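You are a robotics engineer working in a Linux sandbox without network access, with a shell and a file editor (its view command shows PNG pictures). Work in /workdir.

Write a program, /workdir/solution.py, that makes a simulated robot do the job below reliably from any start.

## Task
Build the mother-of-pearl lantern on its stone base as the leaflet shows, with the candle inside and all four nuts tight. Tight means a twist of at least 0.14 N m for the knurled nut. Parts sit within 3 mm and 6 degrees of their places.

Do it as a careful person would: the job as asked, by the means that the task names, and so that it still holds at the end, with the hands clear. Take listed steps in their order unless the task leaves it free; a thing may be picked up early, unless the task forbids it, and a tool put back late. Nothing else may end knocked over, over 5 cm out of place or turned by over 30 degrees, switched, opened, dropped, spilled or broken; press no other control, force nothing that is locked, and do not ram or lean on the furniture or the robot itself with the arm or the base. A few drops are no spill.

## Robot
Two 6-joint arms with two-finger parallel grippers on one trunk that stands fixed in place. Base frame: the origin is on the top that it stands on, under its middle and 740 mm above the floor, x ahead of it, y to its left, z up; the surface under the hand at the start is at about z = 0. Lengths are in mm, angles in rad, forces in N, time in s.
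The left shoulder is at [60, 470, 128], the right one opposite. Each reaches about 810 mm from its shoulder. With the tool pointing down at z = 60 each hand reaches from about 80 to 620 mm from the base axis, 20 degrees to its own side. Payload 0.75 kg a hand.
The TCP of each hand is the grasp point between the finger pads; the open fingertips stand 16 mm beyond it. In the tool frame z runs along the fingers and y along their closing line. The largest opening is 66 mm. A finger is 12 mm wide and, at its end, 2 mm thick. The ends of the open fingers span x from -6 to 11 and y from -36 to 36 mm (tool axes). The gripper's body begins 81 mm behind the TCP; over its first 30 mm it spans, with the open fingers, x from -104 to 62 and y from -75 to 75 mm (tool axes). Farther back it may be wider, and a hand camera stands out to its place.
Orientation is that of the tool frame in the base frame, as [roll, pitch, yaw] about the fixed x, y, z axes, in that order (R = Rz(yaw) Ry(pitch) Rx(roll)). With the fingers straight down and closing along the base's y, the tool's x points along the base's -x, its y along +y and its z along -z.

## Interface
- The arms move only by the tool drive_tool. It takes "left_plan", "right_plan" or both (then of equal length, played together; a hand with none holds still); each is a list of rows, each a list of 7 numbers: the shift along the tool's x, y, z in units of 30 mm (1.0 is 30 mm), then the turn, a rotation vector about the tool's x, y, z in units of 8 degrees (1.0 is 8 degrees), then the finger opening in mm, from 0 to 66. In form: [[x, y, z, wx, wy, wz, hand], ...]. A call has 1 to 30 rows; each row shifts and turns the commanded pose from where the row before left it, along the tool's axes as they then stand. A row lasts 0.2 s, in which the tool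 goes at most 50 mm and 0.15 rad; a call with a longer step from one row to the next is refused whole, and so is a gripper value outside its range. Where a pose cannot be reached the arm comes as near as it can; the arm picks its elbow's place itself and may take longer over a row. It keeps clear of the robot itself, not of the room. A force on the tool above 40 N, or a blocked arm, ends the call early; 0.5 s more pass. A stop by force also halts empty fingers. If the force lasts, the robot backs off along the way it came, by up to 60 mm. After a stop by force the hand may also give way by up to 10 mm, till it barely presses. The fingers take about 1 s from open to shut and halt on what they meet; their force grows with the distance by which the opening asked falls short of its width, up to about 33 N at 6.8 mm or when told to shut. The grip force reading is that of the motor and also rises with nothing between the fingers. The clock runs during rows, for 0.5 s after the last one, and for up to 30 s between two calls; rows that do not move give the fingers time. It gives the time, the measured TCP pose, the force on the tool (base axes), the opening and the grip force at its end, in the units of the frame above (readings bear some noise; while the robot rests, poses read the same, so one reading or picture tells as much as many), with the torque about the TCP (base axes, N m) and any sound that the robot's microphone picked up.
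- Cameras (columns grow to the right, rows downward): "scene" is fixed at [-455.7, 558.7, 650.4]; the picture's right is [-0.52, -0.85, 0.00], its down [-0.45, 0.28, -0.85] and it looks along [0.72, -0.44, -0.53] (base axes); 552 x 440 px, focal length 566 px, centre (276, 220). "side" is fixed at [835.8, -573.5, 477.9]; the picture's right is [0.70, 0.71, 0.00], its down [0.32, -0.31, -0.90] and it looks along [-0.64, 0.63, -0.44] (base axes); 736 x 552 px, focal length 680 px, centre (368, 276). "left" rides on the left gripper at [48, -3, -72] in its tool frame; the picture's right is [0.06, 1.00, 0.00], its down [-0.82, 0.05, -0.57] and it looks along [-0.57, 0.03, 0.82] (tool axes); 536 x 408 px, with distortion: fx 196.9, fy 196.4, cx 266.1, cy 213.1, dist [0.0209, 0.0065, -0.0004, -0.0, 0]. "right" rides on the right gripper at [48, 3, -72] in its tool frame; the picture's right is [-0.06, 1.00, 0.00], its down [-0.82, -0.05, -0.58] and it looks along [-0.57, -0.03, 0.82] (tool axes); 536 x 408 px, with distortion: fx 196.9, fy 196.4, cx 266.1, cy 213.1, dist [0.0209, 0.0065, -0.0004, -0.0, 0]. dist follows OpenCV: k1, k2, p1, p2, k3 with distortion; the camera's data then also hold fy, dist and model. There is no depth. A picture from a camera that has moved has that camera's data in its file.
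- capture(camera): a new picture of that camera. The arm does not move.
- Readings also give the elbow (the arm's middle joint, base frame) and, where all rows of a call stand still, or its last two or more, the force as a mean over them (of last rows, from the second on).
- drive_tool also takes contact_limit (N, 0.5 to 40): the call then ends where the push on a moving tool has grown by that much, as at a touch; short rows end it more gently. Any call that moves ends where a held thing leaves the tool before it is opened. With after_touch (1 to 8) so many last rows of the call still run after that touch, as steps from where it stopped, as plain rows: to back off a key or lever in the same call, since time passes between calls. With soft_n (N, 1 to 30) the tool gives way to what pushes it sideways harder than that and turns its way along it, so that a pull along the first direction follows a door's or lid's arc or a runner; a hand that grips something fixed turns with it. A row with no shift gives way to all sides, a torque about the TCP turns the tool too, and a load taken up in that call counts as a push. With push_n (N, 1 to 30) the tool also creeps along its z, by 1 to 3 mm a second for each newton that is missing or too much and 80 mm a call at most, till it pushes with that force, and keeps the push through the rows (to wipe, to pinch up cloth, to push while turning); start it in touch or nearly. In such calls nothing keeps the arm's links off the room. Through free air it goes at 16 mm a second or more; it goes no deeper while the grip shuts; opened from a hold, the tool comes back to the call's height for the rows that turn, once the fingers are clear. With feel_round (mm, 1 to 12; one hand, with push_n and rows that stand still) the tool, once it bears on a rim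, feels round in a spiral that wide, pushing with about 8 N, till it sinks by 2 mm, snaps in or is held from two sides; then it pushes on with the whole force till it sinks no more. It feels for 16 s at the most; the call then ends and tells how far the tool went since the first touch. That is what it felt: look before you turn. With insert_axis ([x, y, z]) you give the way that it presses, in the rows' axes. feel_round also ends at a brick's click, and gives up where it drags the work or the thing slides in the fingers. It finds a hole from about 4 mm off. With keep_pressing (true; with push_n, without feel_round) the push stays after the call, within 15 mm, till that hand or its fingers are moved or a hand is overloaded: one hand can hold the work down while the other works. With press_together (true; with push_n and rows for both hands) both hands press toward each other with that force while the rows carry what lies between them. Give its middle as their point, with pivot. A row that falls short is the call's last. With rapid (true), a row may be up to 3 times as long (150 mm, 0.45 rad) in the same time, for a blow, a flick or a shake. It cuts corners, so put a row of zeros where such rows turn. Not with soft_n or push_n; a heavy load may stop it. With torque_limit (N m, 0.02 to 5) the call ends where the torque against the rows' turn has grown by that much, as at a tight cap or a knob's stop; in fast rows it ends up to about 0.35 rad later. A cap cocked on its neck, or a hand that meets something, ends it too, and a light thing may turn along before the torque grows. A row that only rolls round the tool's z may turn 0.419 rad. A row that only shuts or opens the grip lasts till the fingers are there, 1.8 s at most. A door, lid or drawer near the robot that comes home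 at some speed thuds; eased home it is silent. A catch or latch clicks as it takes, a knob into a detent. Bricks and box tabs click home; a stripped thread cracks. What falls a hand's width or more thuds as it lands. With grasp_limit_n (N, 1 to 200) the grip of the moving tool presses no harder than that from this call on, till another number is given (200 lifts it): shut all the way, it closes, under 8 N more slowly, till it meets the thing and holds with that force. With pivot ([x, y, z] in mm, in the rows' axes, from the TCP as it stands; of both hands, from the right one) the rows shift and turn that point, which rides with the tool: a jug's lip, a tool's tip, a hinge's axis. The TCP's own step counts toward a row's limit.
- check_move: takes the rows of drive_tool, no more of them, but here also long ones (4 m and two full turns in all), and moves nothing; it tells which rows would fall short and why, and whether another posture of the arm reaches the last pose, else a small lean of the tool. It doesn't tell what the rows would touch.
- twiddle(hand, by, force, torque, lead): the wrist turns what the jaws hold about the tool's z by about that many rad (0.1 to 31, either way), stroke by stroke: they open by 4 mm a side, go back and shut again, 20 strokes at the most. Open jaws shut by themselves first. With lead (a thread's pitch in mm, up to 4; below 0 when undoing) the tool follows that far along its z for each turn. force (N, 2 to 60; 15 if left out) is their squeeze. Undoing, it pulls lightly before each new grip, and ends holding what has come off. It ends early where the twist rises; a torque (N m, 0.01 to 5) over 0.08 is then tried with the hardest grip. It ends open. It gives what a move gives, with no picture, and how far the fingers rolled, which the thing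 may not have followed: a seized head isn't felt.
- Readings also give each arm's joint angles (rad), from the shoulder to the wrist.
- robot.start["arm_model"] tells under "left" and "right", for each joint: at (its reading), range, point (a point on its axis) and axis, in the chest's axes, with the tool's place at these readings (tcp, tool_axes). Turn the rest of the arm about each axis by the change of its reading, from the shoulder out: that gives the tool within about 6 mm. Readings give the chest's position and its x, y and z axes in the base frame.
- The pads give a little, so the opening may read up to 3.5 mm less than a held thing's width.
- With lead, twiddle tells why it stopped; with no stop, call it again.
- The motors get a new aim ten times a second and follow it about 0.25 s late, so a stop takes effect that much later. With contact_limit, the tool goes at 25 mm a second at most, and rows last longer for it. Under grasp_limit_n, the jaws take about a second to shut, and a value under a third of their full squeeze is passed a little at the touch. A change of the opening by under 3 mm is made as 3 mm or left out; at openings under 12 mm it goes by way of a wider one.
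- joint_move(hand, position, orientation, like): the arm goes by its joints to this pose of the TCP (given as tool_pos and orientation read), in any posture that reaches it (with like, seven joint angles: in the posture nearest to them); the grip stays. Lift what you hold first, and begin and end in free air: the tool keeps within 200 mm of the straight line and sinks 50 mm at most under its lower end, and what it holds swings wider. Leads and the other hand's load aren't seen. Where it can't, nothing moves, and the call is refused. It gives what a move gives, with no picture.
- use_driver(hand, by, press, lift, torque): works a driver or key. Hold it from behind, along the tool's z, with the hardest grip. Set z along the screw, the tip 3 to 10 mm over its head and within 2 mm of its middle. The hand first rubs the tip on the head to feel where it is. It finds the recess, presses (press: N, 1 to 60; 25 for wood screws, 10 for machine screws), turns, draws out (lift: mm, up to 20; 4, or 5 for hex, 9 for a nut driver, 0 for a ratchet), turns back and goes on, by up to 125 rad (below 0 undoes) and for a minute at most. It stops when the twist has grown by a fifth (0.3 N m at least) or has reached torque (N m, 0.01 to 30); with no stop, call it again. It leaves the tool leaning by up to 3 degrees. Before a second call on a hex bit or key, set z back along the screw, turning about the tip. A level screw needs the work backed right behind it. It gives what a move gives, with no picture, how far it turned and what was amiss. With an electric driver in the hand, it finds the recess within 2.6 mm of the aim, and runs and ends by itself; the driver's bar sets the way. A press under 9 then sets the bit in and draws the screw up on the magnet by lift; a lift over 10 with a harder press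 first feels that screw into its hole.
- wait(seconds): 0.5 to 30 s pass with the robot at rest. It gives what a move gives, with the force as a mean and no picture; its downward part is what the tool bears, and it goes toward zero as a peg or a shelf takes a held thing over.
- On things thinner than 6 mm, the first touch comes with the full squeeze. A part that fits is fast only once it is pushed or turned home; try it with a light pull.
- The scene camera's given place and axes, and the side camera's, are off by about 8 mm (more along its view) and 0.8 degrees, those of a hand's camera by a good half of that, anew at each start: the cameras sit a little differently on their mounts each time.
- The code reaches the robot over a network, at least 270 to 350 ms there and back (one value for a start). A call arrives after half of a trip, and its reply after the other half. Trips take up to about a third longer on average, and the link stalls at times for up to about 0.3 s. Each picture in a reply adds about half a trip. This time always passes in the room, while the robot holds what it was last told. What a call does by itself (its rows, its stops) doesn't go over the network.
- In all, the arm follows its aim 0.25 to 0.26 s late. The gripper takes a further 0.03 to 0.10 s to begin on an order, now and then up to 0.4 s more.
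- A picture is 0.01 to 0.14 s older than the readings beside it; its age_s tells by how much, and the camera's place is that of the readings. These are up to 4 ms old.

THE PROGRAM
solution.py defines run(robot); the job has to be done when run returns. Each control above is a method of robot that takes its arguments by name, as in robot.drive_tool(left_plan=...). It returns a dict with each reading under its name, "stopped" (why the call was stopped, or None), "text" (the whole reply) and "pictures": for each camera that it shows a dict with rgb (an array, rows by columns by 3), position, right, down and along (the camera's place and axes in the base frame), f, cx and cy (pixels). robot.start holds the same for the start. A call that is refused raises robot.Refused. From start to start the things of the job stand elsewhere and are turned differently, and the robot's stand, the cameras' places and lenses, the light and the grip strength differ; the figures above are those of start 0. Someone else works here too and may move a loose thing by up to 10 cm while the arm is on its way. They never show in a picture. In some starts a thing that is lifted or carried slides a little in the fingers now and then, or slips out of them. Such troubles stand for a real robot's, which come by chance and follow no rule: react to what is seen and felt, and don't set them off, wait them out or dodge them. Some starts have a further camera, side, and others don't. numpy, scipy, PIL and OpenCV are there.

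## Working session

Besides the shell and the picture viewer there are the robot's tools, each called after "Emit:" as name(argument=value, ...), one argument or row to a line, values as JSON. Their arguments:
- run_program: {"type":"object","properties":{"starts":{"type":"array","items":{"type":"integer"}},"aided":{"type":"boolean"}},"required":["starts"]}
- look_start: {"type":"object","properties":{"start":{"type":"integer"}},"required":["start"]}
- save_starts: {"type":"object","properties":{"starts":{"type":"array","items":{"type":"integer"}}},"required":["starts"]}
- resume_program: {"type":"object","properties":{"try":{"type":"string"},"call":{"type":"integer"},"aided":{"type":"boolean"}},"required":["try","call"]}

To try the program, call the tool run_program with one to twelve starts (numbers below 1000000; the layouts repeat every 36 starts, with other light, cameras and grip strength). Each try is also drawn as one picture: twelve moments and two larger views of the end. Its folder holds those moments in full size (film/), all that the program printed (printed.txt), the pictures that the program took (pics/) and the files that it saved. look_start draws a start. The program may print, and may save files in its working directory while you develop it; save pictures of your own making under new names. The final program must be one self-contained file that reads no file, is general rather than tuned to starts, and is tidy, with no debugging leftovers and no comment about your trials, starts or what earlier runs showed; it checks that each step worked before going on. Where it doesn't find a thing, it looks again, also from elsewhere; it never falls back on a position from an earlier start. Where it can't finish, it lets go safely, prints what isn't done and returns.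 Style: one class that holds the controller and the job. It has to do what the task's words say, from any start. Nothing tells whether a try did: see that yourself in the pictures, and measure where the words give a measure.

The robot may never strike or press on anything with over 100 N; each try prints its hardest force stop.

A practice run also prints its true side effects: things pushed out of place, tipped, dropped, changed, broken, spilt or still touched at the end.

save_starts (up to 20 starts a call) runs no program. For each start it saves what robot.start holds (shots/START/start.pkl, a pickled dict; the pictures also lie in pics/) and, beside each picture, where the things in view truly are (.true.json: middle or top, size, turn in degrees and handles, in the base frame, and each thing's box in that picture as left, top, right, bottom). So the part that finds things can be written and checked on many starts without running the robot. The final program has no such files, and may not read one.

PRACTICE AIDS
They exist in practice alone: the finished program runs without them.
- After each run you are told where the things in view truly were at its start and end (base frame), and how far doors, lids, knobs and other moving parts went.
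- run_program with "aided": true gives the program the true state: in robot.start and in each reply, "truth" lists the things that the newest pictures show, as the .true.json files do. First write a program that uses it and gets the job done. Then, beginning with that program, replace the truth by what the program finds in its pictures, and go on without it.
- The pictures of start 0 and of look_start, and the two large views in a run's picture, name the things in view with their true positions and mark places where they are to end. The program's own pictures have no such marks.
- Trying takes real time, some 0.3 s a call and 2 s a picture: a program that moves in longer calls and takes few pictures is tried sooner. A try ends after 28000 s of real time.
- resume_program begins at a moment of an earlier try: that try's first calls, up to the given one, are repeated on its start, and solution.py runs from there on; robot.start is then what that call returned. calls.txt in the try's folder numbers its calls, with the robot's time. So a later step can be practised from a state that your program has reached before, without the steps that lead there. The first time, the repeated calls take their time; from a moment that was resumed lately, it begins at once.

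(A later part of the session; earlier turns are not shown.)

```bash
cd /workdir; cat > lg.sh <<'E'
#!/bin/bash
# lg.sh run from to [width]
grep -v "^Setback" runs/$1/printed.txt | awk -v a=$2 -v b=$3 '$1+0>=a && $1+0<=b' | grep -v "roll -2.70" | cut -c1-${4:-125}
E
chmod +x lg.sh; ./lg.sh 018_start39 235 585 | grep -v "discover" | head -80
```

```text
 237   to 5.0: (1.0 -1.0 5.8 | -0.3 -0.1 0.1) share 0.48 (0.0 0.0 -0.0 | -0.0 -0.1 -0.1)
 239   to -1.5: (-0.8 -1.3 -0.8 | -0.4 0.3 0.0) share 0.48 (-0.0 0.0 -0.0 | -0.1 -0.6 -0.1)
 242 left (-0.6 -1.5 0.0 | 0.0 0.0 0.3) share 0.57
 242 TAKE post 4 right tilt 12 [139.  41.   0.] seat None q [ 1.4   0.47  1.37  0.06  1.12 -0.26] cost 0.0 drop 0
 250 take miss [ 0.5  0.5 -0.8] [-0.2  0.1 -0.4] share 0.61
 251 gripped 21.0 of 22.0 33.3
 253 held (-1.0 0.0 -0.5 | 0.4 0.4 0.4) share 0.54
 253 LEAVE post 4 right tilt 12 [ 377. -145.   31.] seat 1 q [ 0.86  0.27  1.58 -0.16  1.17  0.84] cost 0.1 drop 0
 258   to 127.5: (1.1 -0.3 126.7 | 0.2 -0.2 0.0) share 0.46 (0.0 -0.0 0.1 | -0.0 0.5 -0.0)
 260   to 117.5: (-0.5 0.9 118.1 | 0.3 0.4 0.1) share 0.48 (-0.1 -0.0 0.0 | -0.0 -0.2 -0.0)
 262   to 105.5: (-0.2 0.9 111.9 | 0.8 -0.2 0.3) share 0.48 (-0.0 -0.0 0.0 | 0.0 0.0 -0.0)
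 264   wiggle 105.5: (-0.1 -0.2 105.9 | -0.0 0.1 -0.0) share 0.45 (0.1 -0.0 0.1 | -0.2 0.1 0.1)
 267   to -2.0: (-1.2 0.4 -0.0 | 0.2 0.9 0.3) share 0.36 (0.0 -0.0 0.0 | -0.1 -0.7 0.0)
 271 left (-0.1 0.4 -0.0 | -0.1 0.1 0.1) share 0.54
 271 TAKE panel 1 right tilt 24 [389.  26.   5.] seat None q [ 1.11  0.87  0.85 -0.4   1.31  1.05] cost 3.4 drop 0
 276 take miss [1.8 0.6 1. ] [-0.5  0.3  0.6] share 0.60
 277 gripped 2.8 of 4.0 33.3
 279 held (-3.3 0.1 -2.0 | 0.2 -1.1 -0.1) share 0.40
 346 TROUBLE the panel is not to be seen
 352 TAKE panel 1 right tilt 24 [ 668. -490.    0.] seat None q [ 0.07  0.86  0.89 -0.36  1.2   1.03] cost 0.2 drop 0
 355 TROUBLE the panel was not where it had been
 355 TAKE panel 2 left tilt 24 [385.  73.   5.] seat None q [-1.03  0.52  1.5   0.48  0.96 -1.33] cost 0.3 drop 0
 362 take miss [ 0.4 -1.7 -2. ] [ 0.3  0.1 -0.4] share 0.48
 364 take miss [ 1.  -1.2 -0.9] [ 0.2  0.1 -0.1] share 0.47
 365 gripped 2.8 of 4.0 33.3
 367 held (-1.9 -0.1 -0.2 | -0.3 -1.6 0.0) share 0.65
 367 LEAVE panel 2 left tilt 22 [385.  74.   5.] seat None q [-1.03  0.52  1.49  0.46  0.98 -1.32] cost 0.3 drop 0
 372   to 18.0: (-1.5 -0.5 18.7 | -0.1 0.1 0.1) share 0.54 (0.0 0.0 0.1 | -0.0 -0.0 -0.0)
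 374   to 18.0: (-1.4 -0.2 18.2 | -0.1 0.2 0.1) share 0.49 (0.0 0.0 -0.0 | -0.0 -0.1 0.0)
 376   to 18.0: (-1.4 0.0 17.7 | -0.1 0.3 0.1) share 0.40 (0.0 0.0 0.0 | 0.0 -0.0 0.0)
 378   to 8.0: (-0.5 -0.4 8.9 | -0.1 0.1 0.2) share 0.35 (0.0 0.0 0.0 | 0.0 -0.0 0.1)
 380   to -2.0: (-0.2 -0.5 0.1 | -0.1 0.0 0.2) share 0.41 (0.0 0.0 0.0 | 0.0 -0.0 0.1)
 383 left (0.2 -0.6 -0.1 | 0.3 0.4 -0.2) share 0.53
 383 TAKE panel 2 left tilt 24 [385.  73.   5.] seat None q [-1.04  0.53  1.48  0.49  0.98 -1.33] cost 0.3 drop 0
 388 take miss [ 0.9 -1.6 -1.4] [-0.   0.1 -0.1] share 0.47
 390 take miss [ 0.4 -1.1 -0.5] [ 0.1  0.1 -0.1] share 0.54
 391 gripped 2.8 of 4.0 32.6
 393 held (-0.8 -0.1 -0.2 | -0.2 0.1 0.1) share 0.51
 393 LEAVE panel 2 left tilt 24 [385.  73.   5.] seat None q [-1.04  0.52  1.5   0.5   0.97 -1.35] cost 0.3 drop 0
 398   to 18.0: (-0.4 -0.6 18.2 | -0.3 -0.2 -0.4) share 0.54 (-0.0 -0.0 0.1 | -0.1 -0.0 -0.0)
 400   to 8.0: (-0.4 -0.2 7.8 | -0.2 -0.2 -0.3) share 0.38 (0.0 0.0 0.1 | -0.1 -0.0 -0.0)
 402   to -2.0: (0.4 -0.5 0.8 | -0.3 -0.4 -0.3) share 0.32 (0.0 0.0 0.1 | -0.1 -0.0 -0.1)
 405 left (-0.3 -0.6 -0.1 | 0.3 -0.1 -0.0) share 0.57
 405 TAKE panel 2 left tilt 24 [384.  72.   5.] seat None q [-1.04  0.53  1.48  0.5   0.98 -1.34] cost 0.3 drop 0
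 410 take miss [ 1.4 -0.8 -0.4] [-0.2  0.3 -0.3] share 0.47
 411 gripped 2.8 of 4.0 32.8
 413 held (-2.4 -0.1 -0.4 | -0.3 -1.0 -0.0) share 0.68
 413 LEAVE panel 2 left tilt 23 [385.  73.   5.] seat None q [-1.04  0.53  1.49  0.47  0.97 -1.33] cost 0.3 drop 0
 418   to 18.0: (-0.4 -0.1 18.7 | -0.2 -0.1 -0.0) share 0.49 (0.0 0.0 0.0 | 0.0 -0.0 0.0)
 420   to 8.0: (-0.0 0.3 7.6 | -0.1 -0.2 0.1) share 0.35 (0.0 0.0 0.1 | 0.0 -0.0 0.0)
 422   to -2.0: (-0.1 0.5 -0.3 | -0.1 -0.3 0.1) share 0.34 (0.0 -0.0 0.1 | 0.0 -0.1 0.0)
 425 left (0.0 -0.1 -0.2 | 0.1 0.3 0.4) share 0.53
 425 TAKE panel 2 left tilt 24 [385.  73.   5.] seat None q [-1.04  0.53  1.48  0.49  0.98 -1.34] cost 0.3 drop 0
 430 take miss [-0.3 -0.5  0.4] [-0.1 -0.2 -0. ] share 0.39
 431 gripped 2.8 of 4.0 33.2
 433 held (-0.1 -0.1 -1.2 | -0.5 0.3 0.0) share 0.66
 433 LEAVE panel 2 left tilt 24 [385.  73.   5.] seat None q [-1.04  0.52  1.5   0.5   0.96 -1.35] cost 0.3 drop 0
 438   to 18.0: (-0.3 -0.5 17.2 | 0.2 0.2 -0.2) share 0.43 (-0.0 0.0 0.1 | -0.1 0.0 0.0)
 440   to 8.0: (-0.1 -0.2 7.7 | -0.1 -0.1 0.2) share 0.31 (-0.0 0.0 0.1 | -0.1 -0.0 0.1)
 442   to -2.0: (0.4 -0.5 0.5 | -0.1 -0.4 0.1) share 0.38 (-0.0 0.0 0.1 | -0.1 -0.0 0.1)
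 445 left (-0.5 -0.7 -0.1 | 0.3 -0.1 0.0) share 0.59
 445 TAKE panel 2 left tilt 24 [385.  72.   5.] seat None q [-1.04  0.53  1.48  0.5   0.98 -1.35] cost 0.3 drop 0
 450 take miss [0.7 0.8 0.3] [-0.1  0.  -0. ] share 0.56
 451 gripped 2.8 of 4.0 33.1
 453 held (-1.0 -0.1 -0.1 | -0.2 -0.6 -0.1) share 0.67
 453 LEAVE panel 2 left tilt 23 [385.  73.   5.] seat None q [-1.04  0.53  1.49  0.48  0.98 -1.34] cost 0.3 drop 0
 458   to 18.0: (0.8 -0.5 17.9 | -0.1 -0.0 0.0) share 0.54 (-0.0 -0.0 0.0 | -0.0 0.0 0.0)
 460   to 8.0: (-0.1 0.4 7.2 | 0.1 0.0 0.1) share 0.37 (-0.0 0.0 0.1 | -0.0 -0.0 -0.0)
 462   to -2.0: (0.1 -0.2 -0.2 | -0.1 -0.3 0.1) share 0.33 (0.0 0.0 0.1 | -0.0 -0.0 0.0)
 465 left (-0.0 -0.5 -0.1 | 0.4 0.4 -0.0) share 0.56
 465 TAKE panel 2 left tilt 24 [385.  73.   5.] seat None q [-1.04  0.53  1.48  0.49  0.99 -1.34] cost 0.3 drop 0
 470 take miss [-0.7  0.7  0.8] [ 0.  -0.6 -0.4] share 0.53
 471 gripped 2.8 of 4.0 33.0
 473 held (0.4 -0.0 -1.3 | -0.1 -1.1 0.1) share 0.46
 473 LEAVE panel 2 left tilt 23 [ 289. -100.   36.] seat 1 q [-1.16  0.76  0.96 -0.15  1.06  0.47] cost 8.1 drop 16
 482   to 104.2: (0.3 0.3 103.5 | 0.4 0.7 0.4) share 0.59 (0.2 0.0 0.1 | 0.1 -0.2 0.1)
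 485   to 94.2: (0.3 -0.4 94.4 | 0.7 0.5 0.1) share 0.50 (0.6 0.1 0.3 | 0.5 -0.5 0.1)
 488   to 82.2: (0.4 -0.0 81.7 | 0.8 0.7 -0.0) share 0.44 (0.7 0.2 -0.2 | 0.5 -0.8 -0.2)
 491   to 16.0: (1.8 1.3 30.4 | 1.2 -0.2 0.1) share 0.21 (0.7 0.2 -0.2 | 0.5 -0.8 -0.2)
 494   wiggle 16.0: (2.0 1.0 29.8 | 1.3 -0.3 0.0) share 0.27 (0.5 0.2 -0.7 | 0.5 -0.9 -0.2)
```

```bash
cd /workdir && ls && wc -l src/*.py && cat src/a_geometry.py src/b_shapes.py
```

```text
boot.py
boot2.py
boot3.py
carve.py
core.py
dev.py
exp.py
geo0.py
kin0.py
kin1.py
lab.py
lg.sh
lib0.py
mk.py
mkres.py
mv.py
ov.py
pics
runs
shots
show.py
solution.py
src
start0
sub.py
tmp
util.py
vis0.py
  146 src/a_geometry.py
  285 src/b_shapes.py
  210 src/c_pictures.py
  209 src/d_filter.py
  129 src/e_seeing.py
  180 src/f_motion.py
  141 src/g_planning.py
  333 src/h_handling.py
 1633 total
"""Builds the mother-of-pearl lantern with two soft arms and their hand cameras.

One Kalman filter holds the errors of both arms and the poses of all things.
It is fed by matching the edges of simple solid models in the hand pictures.
Grasps are planned against the same models, and a part that one arm cannot
take all the way is set down for the other. Units are mm, rad, N and s.
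"""
import itertools
from types import SimpleNamespace as Record

import cv2
import numpy as np
from numpy.linalg import inv, norm
from scipy.spatial import ConvexHull
from scipy.spatial.transform import Rotation

DEG = np.pi / 180


# ---------------------------------------------------------------- poses

def shift(x=0.0, y=0.0, z=0.0):
    pose = np.eye(4)
    pose[:3, 3] = x, y, z
    return pose


def spin(axis, angle):
    """A turn about the axis x (0), y (1) or z (2)."""
    i, j = (axis + 1) % 3, (axis + 2) % 3
    pose = np.eye(4)
    pose[i, i] = pose[j, j] = np.cos(angle)
    pose[j, i], pose[i, j] = np.sin(angle), -np.sin(angle)
    return pose


def motion(step):
    """The pose for a shift and a rotation vector."""
    pose = shift(*step[:3])
    pose[:3, :3] = cv2.Rodrigues(np.array(step[3:], float))[0]
    return pose


def step_of(pose):
    return np.r_[pose[:3, 3], Rotation.from_matrix(pose[:3, :3]).as_rotvec()]


def carry(pose, points):
    return np.asarray(points, float) @ pose[:3, :3].T + pose[:3, 3]


def adjoint(pose):
    """Takes a small motion in the pose's own axes to the outer axes."""
    turn = pose[:3, :3]
    return np.block([[turn, np.cross(pose[:3, 3], turn.T).T], [np.zeros((3, 3)), turn]])


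def wrap(angle):
    return (angle + np.pi) % (2 * np.pi) - np.pi


# ---------------------------------------------------------------- arms

SHOULDERS = {"left": np.array([60.0, 470.0, 128.0]), "right": np.array([60.0, -470.0, 128.0])}
JOINT_SIGNS = {"left": np.array([-1, 1, 1, -1, 1, -1]), "right": np.ones(6)}
CAMERA_MOUNTS = {"left": motion([47.9, -3.0, -71.1, -0.4908, -0.4618, 1.4584]),
                 "right": motion([47.9, 2.8, -72.1, -0.4692, -0.4986, 1.5752])}
UPPER_ARM, ELBOW_BEND = np.hypot(60, 300), np.arctan2(60, 300)
FOREARM, HAND = 300.0, 199.8
JOINT_AXES = (2, 1, 1, 2, 1, 2)
LINKS = (shift(), shift(60, 0, 300), shift(z=FOREARM), shift(), shift(), shift(z=HAND))
JOINT_LOW = np.array([-2.9, -1.5, 0.42, -2.0, 0.35, -2.95])
JOINT_HIGH = np.array([2.9, 1.15, 2.85, 2.0, 2.12, 2.95])

# How far a joint's command has to lead it: a constant, a part per kg m of load, and the same two toward its travel.
LEADS = np.array([[0, 0, 2.5, 0], [-4.8, -24.6, 7.8, 13.9], [-4, 0, 8, 0], [0, 0, 3.5, 0], [0, -60, 3.5, 0], [0, 0, 2.5, 0]]) * 1e-3
LEAD_SPREAD = np.diag([3e-3, 4e-3, 2e-3, 3e-3])


def chain(side, joints):
    """The frames of the six joints and, last, of the tool."""
    frames, pose = [], shift(*SHOULDERS[side])
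    for axis, angle, link in zip(JOINT_AXES, joints, LINKS):
        frames.append(pose)
        pose = pose @ spin(axis, angle) @ link
    return frames + [pose]


def joints_for(side, tool, least_bend=0.0):
    """Joint angles for a tool pose; out of reach, the elbow comes out with its least bend."""
    wrist = tool[:3, 3] - HAND * tool[:3, 2] - SHOULDERS[side]
    cosine = (wrist @ wrist - UPPER_ARM ** 2 - FOREARM ** 2) / (2 * UPPER_ARM * FOREARM)
    bend = np.arccos(np.clip(cosine, -1, np.cos(least_bend)))
    waist = np.arctan2(wrist[1], wrist[0])
    shoulder = (np.arctan2(norm(wrist[:2]), wrist[2]) - ELBOW_BEND
                - np.arctan2(FOREARM * np.sin(bend), UPPER_ARM + FOREARM * np.cos(bend)))
    rest = (spin(2, waist) @ spin(1, shoulder + bend + ELBOW_BEND))[:3, :3].T @ tool[:3, :3]
    return np.array([waist, shoulder, bend + ELBOW_BEND, np.arctan2(rest[1, 2], rest[0, 2]),
                     np.arccos(np.clip(rest[2, 2], -1, 1)), np.arctan2(rest[2, 1], -rest[2, 0])])


def joint_twists(frames):
    axes = np.array([frame[:3, axis] for frame, axis in zip(frames, JOINT_AXES)])
    return np.hstack([np.cross([frame[:3, 3] for frame in frames[:6]], axes), axes]).T


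def gravity_load(frames):
    """The arm's own weight about each joint, in kg m."""
    elbow, wrist, tool = frames[2][:3, 3], frames[4][:3, 3], frames[6]
    masses = np.array([1.0, 0.6, 0.3, 0.7])
    centres = np.array([elbow, (elbow + wrist) / 2, wrist, tool[:3, 3] - 110 * tool[:3, 2]])
    twists = joint_twists(frames)
    rise = twists[2][:, None] + np.outer(twists[3], centres[:, 1]) - np.outer(twists[4], centres[:, 0])
    beyond = np.arange(4) >= np.array([0, 0, 1, 2, 3, 3])[:, None]
    return -(rise * beyond) @ masses / 1000



def lead_terms(side, joints, way):
    load = gravity_load(chain(side, joints))
    return np.c_[np.ones(6), load, way, way * abs(load)]


def raised(side, joints, rise, inward=0):
    """Joint angles that lift the tool and draw it in, the more so where the reach ends."""
    change = shift(-inward * np.cos(joints[0]), -inward * np.sin(joints[0]), rise)
    lifted = joints_for(side, change @ chain(side, joints)[6], JOINT_LOW[2] - ELBOW_BEND)
    return np.clip(lifted, JOINT_LOW, JOINT_HIGH) if rise or inward else joints


def stride_between(side, first, second):
    """The length of a move in mm; a turn counts as the way of a point 220 mm from its axis."""
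    step = step_of(inv(chain(side, first)[6]) @ chain(side, second)[6])
    return max(norm(step[:3]), 220 * norm(step[3:]), 150 * abs(second - first).max())


def outward_pose(side, reach, azimuth, height, tilt, roll):
    """A tool pose about a shoulder; the angles (degrees) count toward the other arm."""
    mirror = 1 if side == "right" else -1
    return (shift(*SHOULDERS[side][:2]) @ spin(2, mirror * azimuth * DEG) @ shift(reach, 0, height)
            @ spin(1, np.pi - tilt * DEG) @ spin(2, mirror * roll * DEG))


SURVEY = [(440, 62, 280, 0, 0), (250, 100, 270, -10, 45), (330, 50, 270, -10, 0), (330, 50, 270, -10, -45),
          (450, 30, 270, 15, 0), (400, 0, 270, 0, 45), (330, 0, 270, -10, 45), (200, -5, 270, -10, 0)]
PARKED = (220, 0, 280, -5, 0)

# ---------------------------------------------------------------- shapes

# Each material's range of warmth (log of red over blue), redness (the share of
# it that lies between red and green) and light (log, against the table).
ANY, DARK, EBONY, WOOD, PINE, BRASS, WAX, SHELL, INLAY, PAPER, PRINT, TABLE = range(12)
COLOURS = {
    DARK: ((-0.25, 0.17), (-9.0, 9.0), (-4.0, -0.50)),
    EBONY: ((0.12, 0.90), (0.36, 1.20), (-4.0, -0.42)),
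    WOOD: ((0.47, 1.50), (0.41, 0.64), (-1.3, 0.40)),
    PINE: ((0.21, 0.55), (0.22, 0.46), (-0.9, 0.50)),
    BRASS: ((0.48, 4.00), (0.11, 0.37), (-1.5, 0.65)),
    WAX: ((0.22, 1.15), (-0.15, 0.19), (-0.7, 0.80)),
    SHELL: ((-0.14, 0.42), (-9.0, 9.0), (-0.75, 0.85)),
    INLAY: ((0.38, 1.30), (0.39, 0.64), (-1.7, 0.05)),
    PAPER: ((0.00, 0.26), (-9.0, 9.0), (-0.75, 0.40)),
    PRINT: ((-0.10, 1.30), (-9.0, 9.0), (-3.0, -0.70)),
    TABLE: ((-0.40, 0.20), (-9.0, 9.0), (-1.1, 0.50)),
}


def rectangle(length, width, x=0.0, y=0.0):
    return np.array([[-1, -1], [1, -1], [1, 1], [-1, 1]]) * [length / 2, width / 2] + [x, y]


def circle(radius, x=0.0, y=0.0, count=24):
    angles = np.arange(count) * 2 * np.pi / count
    return radius * np.c_[np.cos(angles), np.sin(angles)] + [x, y]


def level(outline, z):
    return np.c_[outline, np.full(len(outline), z)]


def lines(starts, ends):
    return [("edges", pair) for pair in np.stack([starts, ends], 1).astype(float)]


def loop(outline, z):
    return lines(level(outline, z), np.roll(level(outline, z), -1, 0))


def ring(radius, z, x=0.0, y=0.0):
    count = 24 if radius > 8 else 10
    return loop(circle(radius / np.cos(np.pi / count), x, y, count), z)


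def solid(corners, material):
    corners = np.array(corners, float)
    planes = ConvexHull(corners).equations
    planes = planes[np.unique(planes.round(4) + 0.0, axis=0, return_index=True)[1]]
    touching = abs(corners @ planes[:, :3].T + planes[:, 3]) < 1e-3
    rims = [np.linspace(corners[i], corners[j], int(norm(corners[i] - corners[j]) / 5) + 2)
            for i, j in itertools.combinations(range(len(corners)), 2) if (touching[i] & touching[j]).sum() > 1]
    centre = corners.mean(0)
    return [("solids", Record(corners=corners, planes=planes, material=material, centre=centre,
                              radius=norm(corners - centre, axis=1).max(),
                              rim=np.unique(np.vstack(rims).round(2), axis=0)))]


def prism(outline, bottom, top, material):
    return solid(np.vstack([level(outline, bottom), level(outline, top)]), material)


def block(outline, bottom, top, material):
    """A prism with all its edges."""
    return (prism(outline, bottom, top, material) + loop(outline, bottom) + loop(outline, top)
            + lines(level(outline, bottom), level(outline, top)))


def lathe(profile, material, x=0.0, y=0.0):
    """A convex turned part, from (radius, height) pairs."""
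    count = 12 if max(profile)[0] > 5 else 6
    return (solid(np.vstack([level(circle(r, x, y, count), z) for r, z in profile]), material)
            + [("cones", (x, y, *low, *high)) for low, high in zip(profile, profile[1:])])


def shape(pieces, bevel=0.0, contrast=1.0):
    """A solid model; a bevel leaves it open by so much where the edges of its faces across y show."""
    parts = {key: [value for kind, value in pieces if kind == key] for key in ("edges", "cones", "solids")}
    corners = np.vstack([piece.corners for piece in parts["solids"]])
    centre = (corners.min(0) + corners.max(0)) / 2
    return Record(edges=np.reshape(parts["edges"], (-1, 2, 3)), cones=parts["cones"], solids=parts["solids"], bevel=bevel,
                  contrast=contrast, corners=corners, centre=centre, radius=norm(corners - centre, axis=1).max(),
                  rim=np.vstack([piece.rim for piece in parts["solids"]]))


def outline_from(form, eye):
    """The edges of a shape, with the silhouettes of its round parts as seen from eye."""
    edges = [form.edges]
    for x, y, r0, z0, r1, z1 in form.cones:
        ratio = (r0 + (r1 - r0) * (eye[2] - z0) / (z1 - z0)) / (np.hypot(eye[0] - x, eye[1] - y) + 1e-6)
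        if abs(ratio) < 1:
            for angle in np.arctan2(eye[1] - y, eye[0] - x) + np.arccos(ratio) * np.array([-1, 1]):
                c, s = np.cos(angle), np.sin(angle)
                edges.append([[[x + r0 * c, y + r0 * s, z0], [x + r1 * c, y + r1 * s, z1]]])
    return np.concatenate(edges)


DECK, ROD_TIP, RODS = 35.8, 153.5, rectangle(88, 88)


def base_shape():
    pieces = prism(rectangle(146, 146), 0, 24, DARK) + block(rectangle(124, 124), 24, DECK, WOOD) + ring(23.75, DECK)
    for x, y in RODS:
        pieces += (loop(rectangle(23.3, 23.3, x, y), DECK) + ring(1.8, ROD_TIP, x, y)
                   + lathe([(2.9, DECK), (2.9, ROD_TIP - 1.4), (1.8, ROD_TIP)], BRASS, x, y))
    return shape(pieces)


def post_shape():
    side = level([[10.2, -10.2], [10.2, -3.7], [7, -3.7], [7, 3.7], [10.2, 3.7]], 0)
    grooved = np.vstack([carry(spin(2, k * np.pi / 2), side)[:, :2] for k in range(4)])
    square = rectangle(22, 22)
    return shape(prism(rectangle(21.6, 21.6), 0, 104, EBONY) + loop(grooved, 104) + ring(3.6, 104)
                 + [edge for k, edge in enumerate(loop(grooved * 1.06, 0)) if k % 5 in (0, 4)]
                 + lines(level(square, 0), level(square, 104)))


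def frame_shape():
    pieces = block(rectangle(120, 120), 0, 10, WOOD) + ring(25.7, 10)
    return shape(pieces + [edge for x, y in RODS for edge in ring(3.55, 10, x, y)])


def leaflet_shape():
    """A board that leans back, on its props, with the two dark drawings of its bottom row."""
    def on_board(outline, depth):
        return carry(spin(1, 30 * DEG), np.c_[np.full(len(outline), depth), outline])

    board, drawings = rectangle(421, 301, 0, 155.5), [rectangle(68, 66.5, -125, 52), circle(31, 26, 52, 6)]
    pieces = solid(np.vstack([on_board(board, 0), level(rectangle(190, 421, 100), 0)]), PAPER)
    for outline in drawings:
        pieces += solid(np.vstack([on_board(outline, -0.3), on_board(outline, 0)]), PRINT)
    for outline in (board, drawings[0]):
        pieces += lines(on_board(outline, -0.3), np.roll(on_board(outline, -0.3), -1, 0))
    return shape(pieces)


def finger_shape(sign):
    outer, inner = [(7.6, 3.2, 16), (17.8, 23.3, -33)], [(-1.1, -0.3, 16), (-20.7, 5.25, -35)]
    blade = outer + inner + [(-1.5, 3.2, 16), (-13, 23.3, -33), (7.6, -0.3, 16), (19, 5.25, -35)]
    knuckle = [(x, y, z) for y, z, xs in ((5.3, -35, (-21, 22)), (23, -33, (-16, 18)), (28, -43, (-22, 24)),
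                                          (28, -57, (-24, 26)), (7, -57, (-27, 30)), (6.5, -45, (-27, 30))) for x in xs]
    outer, inner, blade, knuckle = (np.array(points) * [1, sign, 1] for points in (outer, inner, blade, knuckle))
    return shape(solid(blade, DARK) + solid(knuckle, DARK) + prism(rectangle(44, 22, 0, 18 * sign), -77, -57, DARK)
                 + lines([outer[0], inner[0]], [outer.mean(0), inner[1]]))


SHAPES = {
    "base": base_shape(),
    "leaflet": leaflet_shape(),
    "post rack": shape(block(rectangle(50, 220), 0, 12, PINE)
                       + [peg for y in (-81, -27, 27, 81) for peg in prism(circle(3, 0, y, 4), 12, 38, PINE)]),
    "panel rack": shape(block(rectangle(92, 190), 0, 18, PINE)),
    "pane rack": shape(block(rectangle(92, 190), 0, 18, PINE)),
    "post": post_shape(),
    "panel": shape(block(rectangle(72, 3.8), 0, 40, INLAY), 0.3),
    "pane": shape(block(rectangle(71.6, 3.4), 0, 58, SHELL), 0.4, 0.8),
    "frame": frame_shape(),
    "cup": shape(lathe([(23, 0), (23, 20)], BRASS) + ring(23, 0) + ring(23, 20) + ring(19.1, 20)),
    "candle": shape(lathe([(18, 0), (18, 40)], WAX) + ring(18, 0) + ring(18, 40)),
    "cowl": shape(lathe([(24, 0), (24, 10)], WOOD) + lathe([(36, 10), (36, 12), (7, 30)], WOOD) + ring(36, 11)
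                  + lathe([(6, 30), (9.2, 37), (7.6, 47.5), (4.7, 51)], EBONY) + ring(4.7, 51)),
    "nut": shape(lathe([(7, 0), (7, 9.6)], BRASS) + lathe([(11, 9.6), (11, 18.8), (5, 21.6)], BRASS)
                 + ring(7, 0) + ring(11, 9.6) + ring(11, 18.8), contrast=0.6),
}
FINISHED = shape(prism(rectangle(122, 122), 0, 165, ANY))
FINGERS = {sign: finger_shape(sign) for sign in (-1, 1)}
PALM = shape(prism(rectangle(62, 150), -130, -76, DARK) + prism(rectangle(20, 20, 52), -110, -69, DARK)
             + prism(rectangle(70, 42, -69), -135, -88, DARK) + lathe([(35, -230), (35, -130)], DARK))
FOREARM_SHAPE = shape(lathe([(42, -FOREARM - 30), (42, 35)], DARK))

# What each rack holds: the kind of part, the pitch and the height of the part's foot.
RACKS = {"post rack": ("post", 54, 12), "panel rack": ("panel", 46, 5), "pane rack": ("pane", 46, 5)}
RACK_DEPTH = 13.0

# How a thing is searched for: its telling material and the turns (degrees) to begin with; a round thing has one.
QUARTER, HALF = (0, 22, 45, 68), range(0, 180, 20)
LOOKS = {"base": (WOOD, QUARTER), "leaflet": (PRINT, (-12, 0, 12)), "post rack": (PINE, HALF),
         "panel rack": (PINE, HALF), "pane rack": (PINE, HALF), "frame": (WOOD, QUARTER), "cowl": (WOOD, (0,)),
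         "candle": (WAX, (0,)), "cup": (BRASS, (0,)), "nut": (BRASS, (0,)),
         "post": (EBONY, QUARTER), "panel": (INLAY, HALF), "pane": (SHELL, HALF)}
RESTS = {kind: [shift()] for kind in SHAPES} | {"frame": [shift(z=14)]}


def rack_slots(kind):
    _, pitch, foot = RACKS[kind]
    return [shift(0, pitch * (k - 1.5), foot) for k in range(4)]



FIXTURES = shape(lathe([(50, 0), (50, 75)], DARK) + lathe([(30, 75), (30, 600)], DARK)
                 + [piece for x, y, _ in SHOULDERS.values()
                    for piece in lathe([(105, 0), (105, 25)], DARK, x, y) + lathe([(75, 25), (75, 130)], DARK, x, y)])
WALL = shape(prism(rectangle(900, 40, -30, -720), 0, 600, ANY))  # the house, to the right of the base


def pack(scene):
    """The solids of (shape, pose) pairs, laid out for quick distances."""
    pieces = [Record(planes=piece.planes @ inv(pose), corners=carry(pose, piece.corners), rim=carry(pose, piece.rim))
              for form, pose in scene for piece in form.solids]
    planes, corners = [piece.planes for piece in pieces], [piece.corners for piece in pieces]
    return Record(pieces=pieces, planes=np.vstack(planes), corners=np.vstack(corners),
                  first_planes=np.cumsum([0, *map(len, planes)])[:-1], first_corners=np.cumsum([0, *map(len, corners)])[:-1])


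FOREARM_PACK = pack([(FOREARM_SHAPE, shift())])


def clearance(mover, pose, world, enough):
    """The gap between a pack in a pose and another pack, or a value of at least `enough`."""
    def heights(planes, place, points):
        planes = planes @ place
        return planes[:, :3] @ points.T + planes[:, 3:]

    def parted(first, place, second):
        lowest = np.minimum.reduceat(heights(first.planes, place, second.corners), second.first_corners, 1)
        return np.maximum.reduceat(lowest, first.first_planes, 0)

    back = inv(pose)
    bounds = np.maximum(parted(mover, back, world), parted(world, pose, mover).T)
    for index in np.argsort(bounds, axis=None):
        i, j = divmod(index, bounds.shape[1])
        if bounds[i, j] >= enough or enough < -2:
            break
        own, other = mover.pieces[i], world.pieces[j]
        near = min(heights(own.planes, back, other.rim).max(0).min(), heights(other.planes, pose, own.rim).max(0).min())
        enough = min(enough, max(near, bounds[i, j]))
    return enough


# ---------------------------------------------------------------- the parts and their places

def grasps(point, width, tilts, gap=7.0, ahead=2.0, beyond=0.0):
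    """Ways to hold a part across its y: a place on the pads (ahead of and beyond the TCP) comes to a point of it."""
    return [Record(tool=shift(*point) @ spin(1, np.pi - tilt * DEG) @ shift(-ahead, 0, -beyond), width=width,
                   opening=min(width + 2 * gap, 66.0), cost=cost) for tilt, cost in tilts.items()]


def turns_about_z(count):
    return [spin(2, k * 2 * np.pi / count) for k in range(count)]


POST_FOOT, POST_TOP = 31.0, 135.0
PLATES = ("panel", "pane")

# A nut: the height of its knurl, the thread's length and pitch, and the wrist's turn to either side in a stroke.
KNURL, THREAD, PITCH, STROKE = 14.0, 5.5, 1.0, 2.7
LEAST_TWIST, AMPLE_TWIST = 0.20, 0.26  # N m as read: the wrist's friction comes on top of the 0.14 N m that are asked
LEANING = {0: 0.3, 12: 0.0, 24: 0.4, 36: 1.5, -12: 1.0}
AWKWARD = {-24: 3.0, -12: 2.0, 0: 2.0, 12: 2.0, 24: 2.0, 36: 2.5, 48: 3.0}

# In the leaflet's order. Seats are in the base's frame; the gate is the height above a seat at which the part has to
# find an opening; the guide is the kind of part that forms that opening; a part may slide its last mm (drop) by itself.
PARTS = {
    "cup": Record(grasps=grasps((0, 0, 25), 46, {0: 0, -5: 0.2, 5: 0.2}), likes=turns_about_z(24),
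                  seats=[shift(z=30)], gate=5.8, guide=None, drop=0),
    "candle": Record(grasps=grasps((0, 0, 38), 36, {0: 0, -7: 0.2, 7: 0.1}), likes=turns_about_z(24),
                     seats=[shift(z=34)], gate=16, guide="cup", drop=0),
    "post": Record(grasps=grasps((0, 0, 91), 22, LEANING), likes=turns_about_z(4),
                   seats=[shift(x, y, POST_FOOT) for x, y in RODS], gate=ROD_TIP - POST_FOOT, guide=None, drop=0),
    "panel": Record(grasps=grasps((0, 0, 42), 4, {0: 0, -6: 0.1, 12: 0.3, 24: 0.6, 36: 1.5, 48: 2.5}, 8), likes=turns_about_z(2),
                    seats=[turn @ shift(0, 44, DECK) for turn in turns_about_z(4)], gate=POST_TOP - DECK, guide="post", drop=30),
    "pane": Record(grasps=grasps((0, 0, 54), 4, LEANING, 8), likes=turns_about_z(2),
                   seats=[turn @ shift(0, 44, DECK + 40) for turn in turns_about_z(4)], gate=POST_TOP - DECK - 40,
                   guide="post", drop=0),
    "frame": Record(grasps=grasps((0, 42.6, 2.5), 35, {0: 0, 12: 0.3, 24: 1.0}, 7, 3, 15), likes=turns_about_z(4),
                    seats=[shift(z=POST_TOP)], gate=ROD_TIP - POST_TOP, guide=None, drop=0),
    "nut": Record(grasps=grasps((0, 0, 22), 22, {0: 0}, ahead=0), likes=turns_about_z(24),
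                  seats=[shift(x, y, POST_TOP + 10) for x, y in RODS], gate=ROD_TIP - POST_TOP - 10, guide=None, drop=0),
    "cowl": Record(grasps=grasps((0, 0, 34), 18.4, {0: 0, 12: 0.2, 24: 1.0}, 7, 1, 14), likes=turns_about_z(24),
                   seats=[shift(z=POST_TOP + 2.6)], gate=7.4, guide="frame", drop=0),
}

# Further grasps, for a part that stands where the usual ones do not get at it.
SPARE_GRASPS = {
    "cup": grasps((0, 0, 13), 46, AWKWARD, beyond=10),
    "candle": grasps((0, 0, 28), 36, AWKWARD, beyond=10),
    "post": grasps((0, 0, 98), 22, AWKWARD),
    "panel": [grasp for x in (-18, 0, 18) for grasp in grasps((x, 0, 32), 4, AWKWARD, 8, beyond=12)],
    "pane": [grasp for x in (-18, 0, 18) for grasp in grasps((x, 0, 48), 4, AWKWARD, 8, beyond=12)],
    "frame": grasps((0, 42.6, 3.5), 35, AWKWARD, 7, 3, 15),
    "nut": grasps((0, 0, 13), 22, AWKWARD | {60: 4.0}, beyond=10),
    "cowl": grasps((0, 0, 36), 18.4, AWKWARD, 7, 1, 14),
}
```

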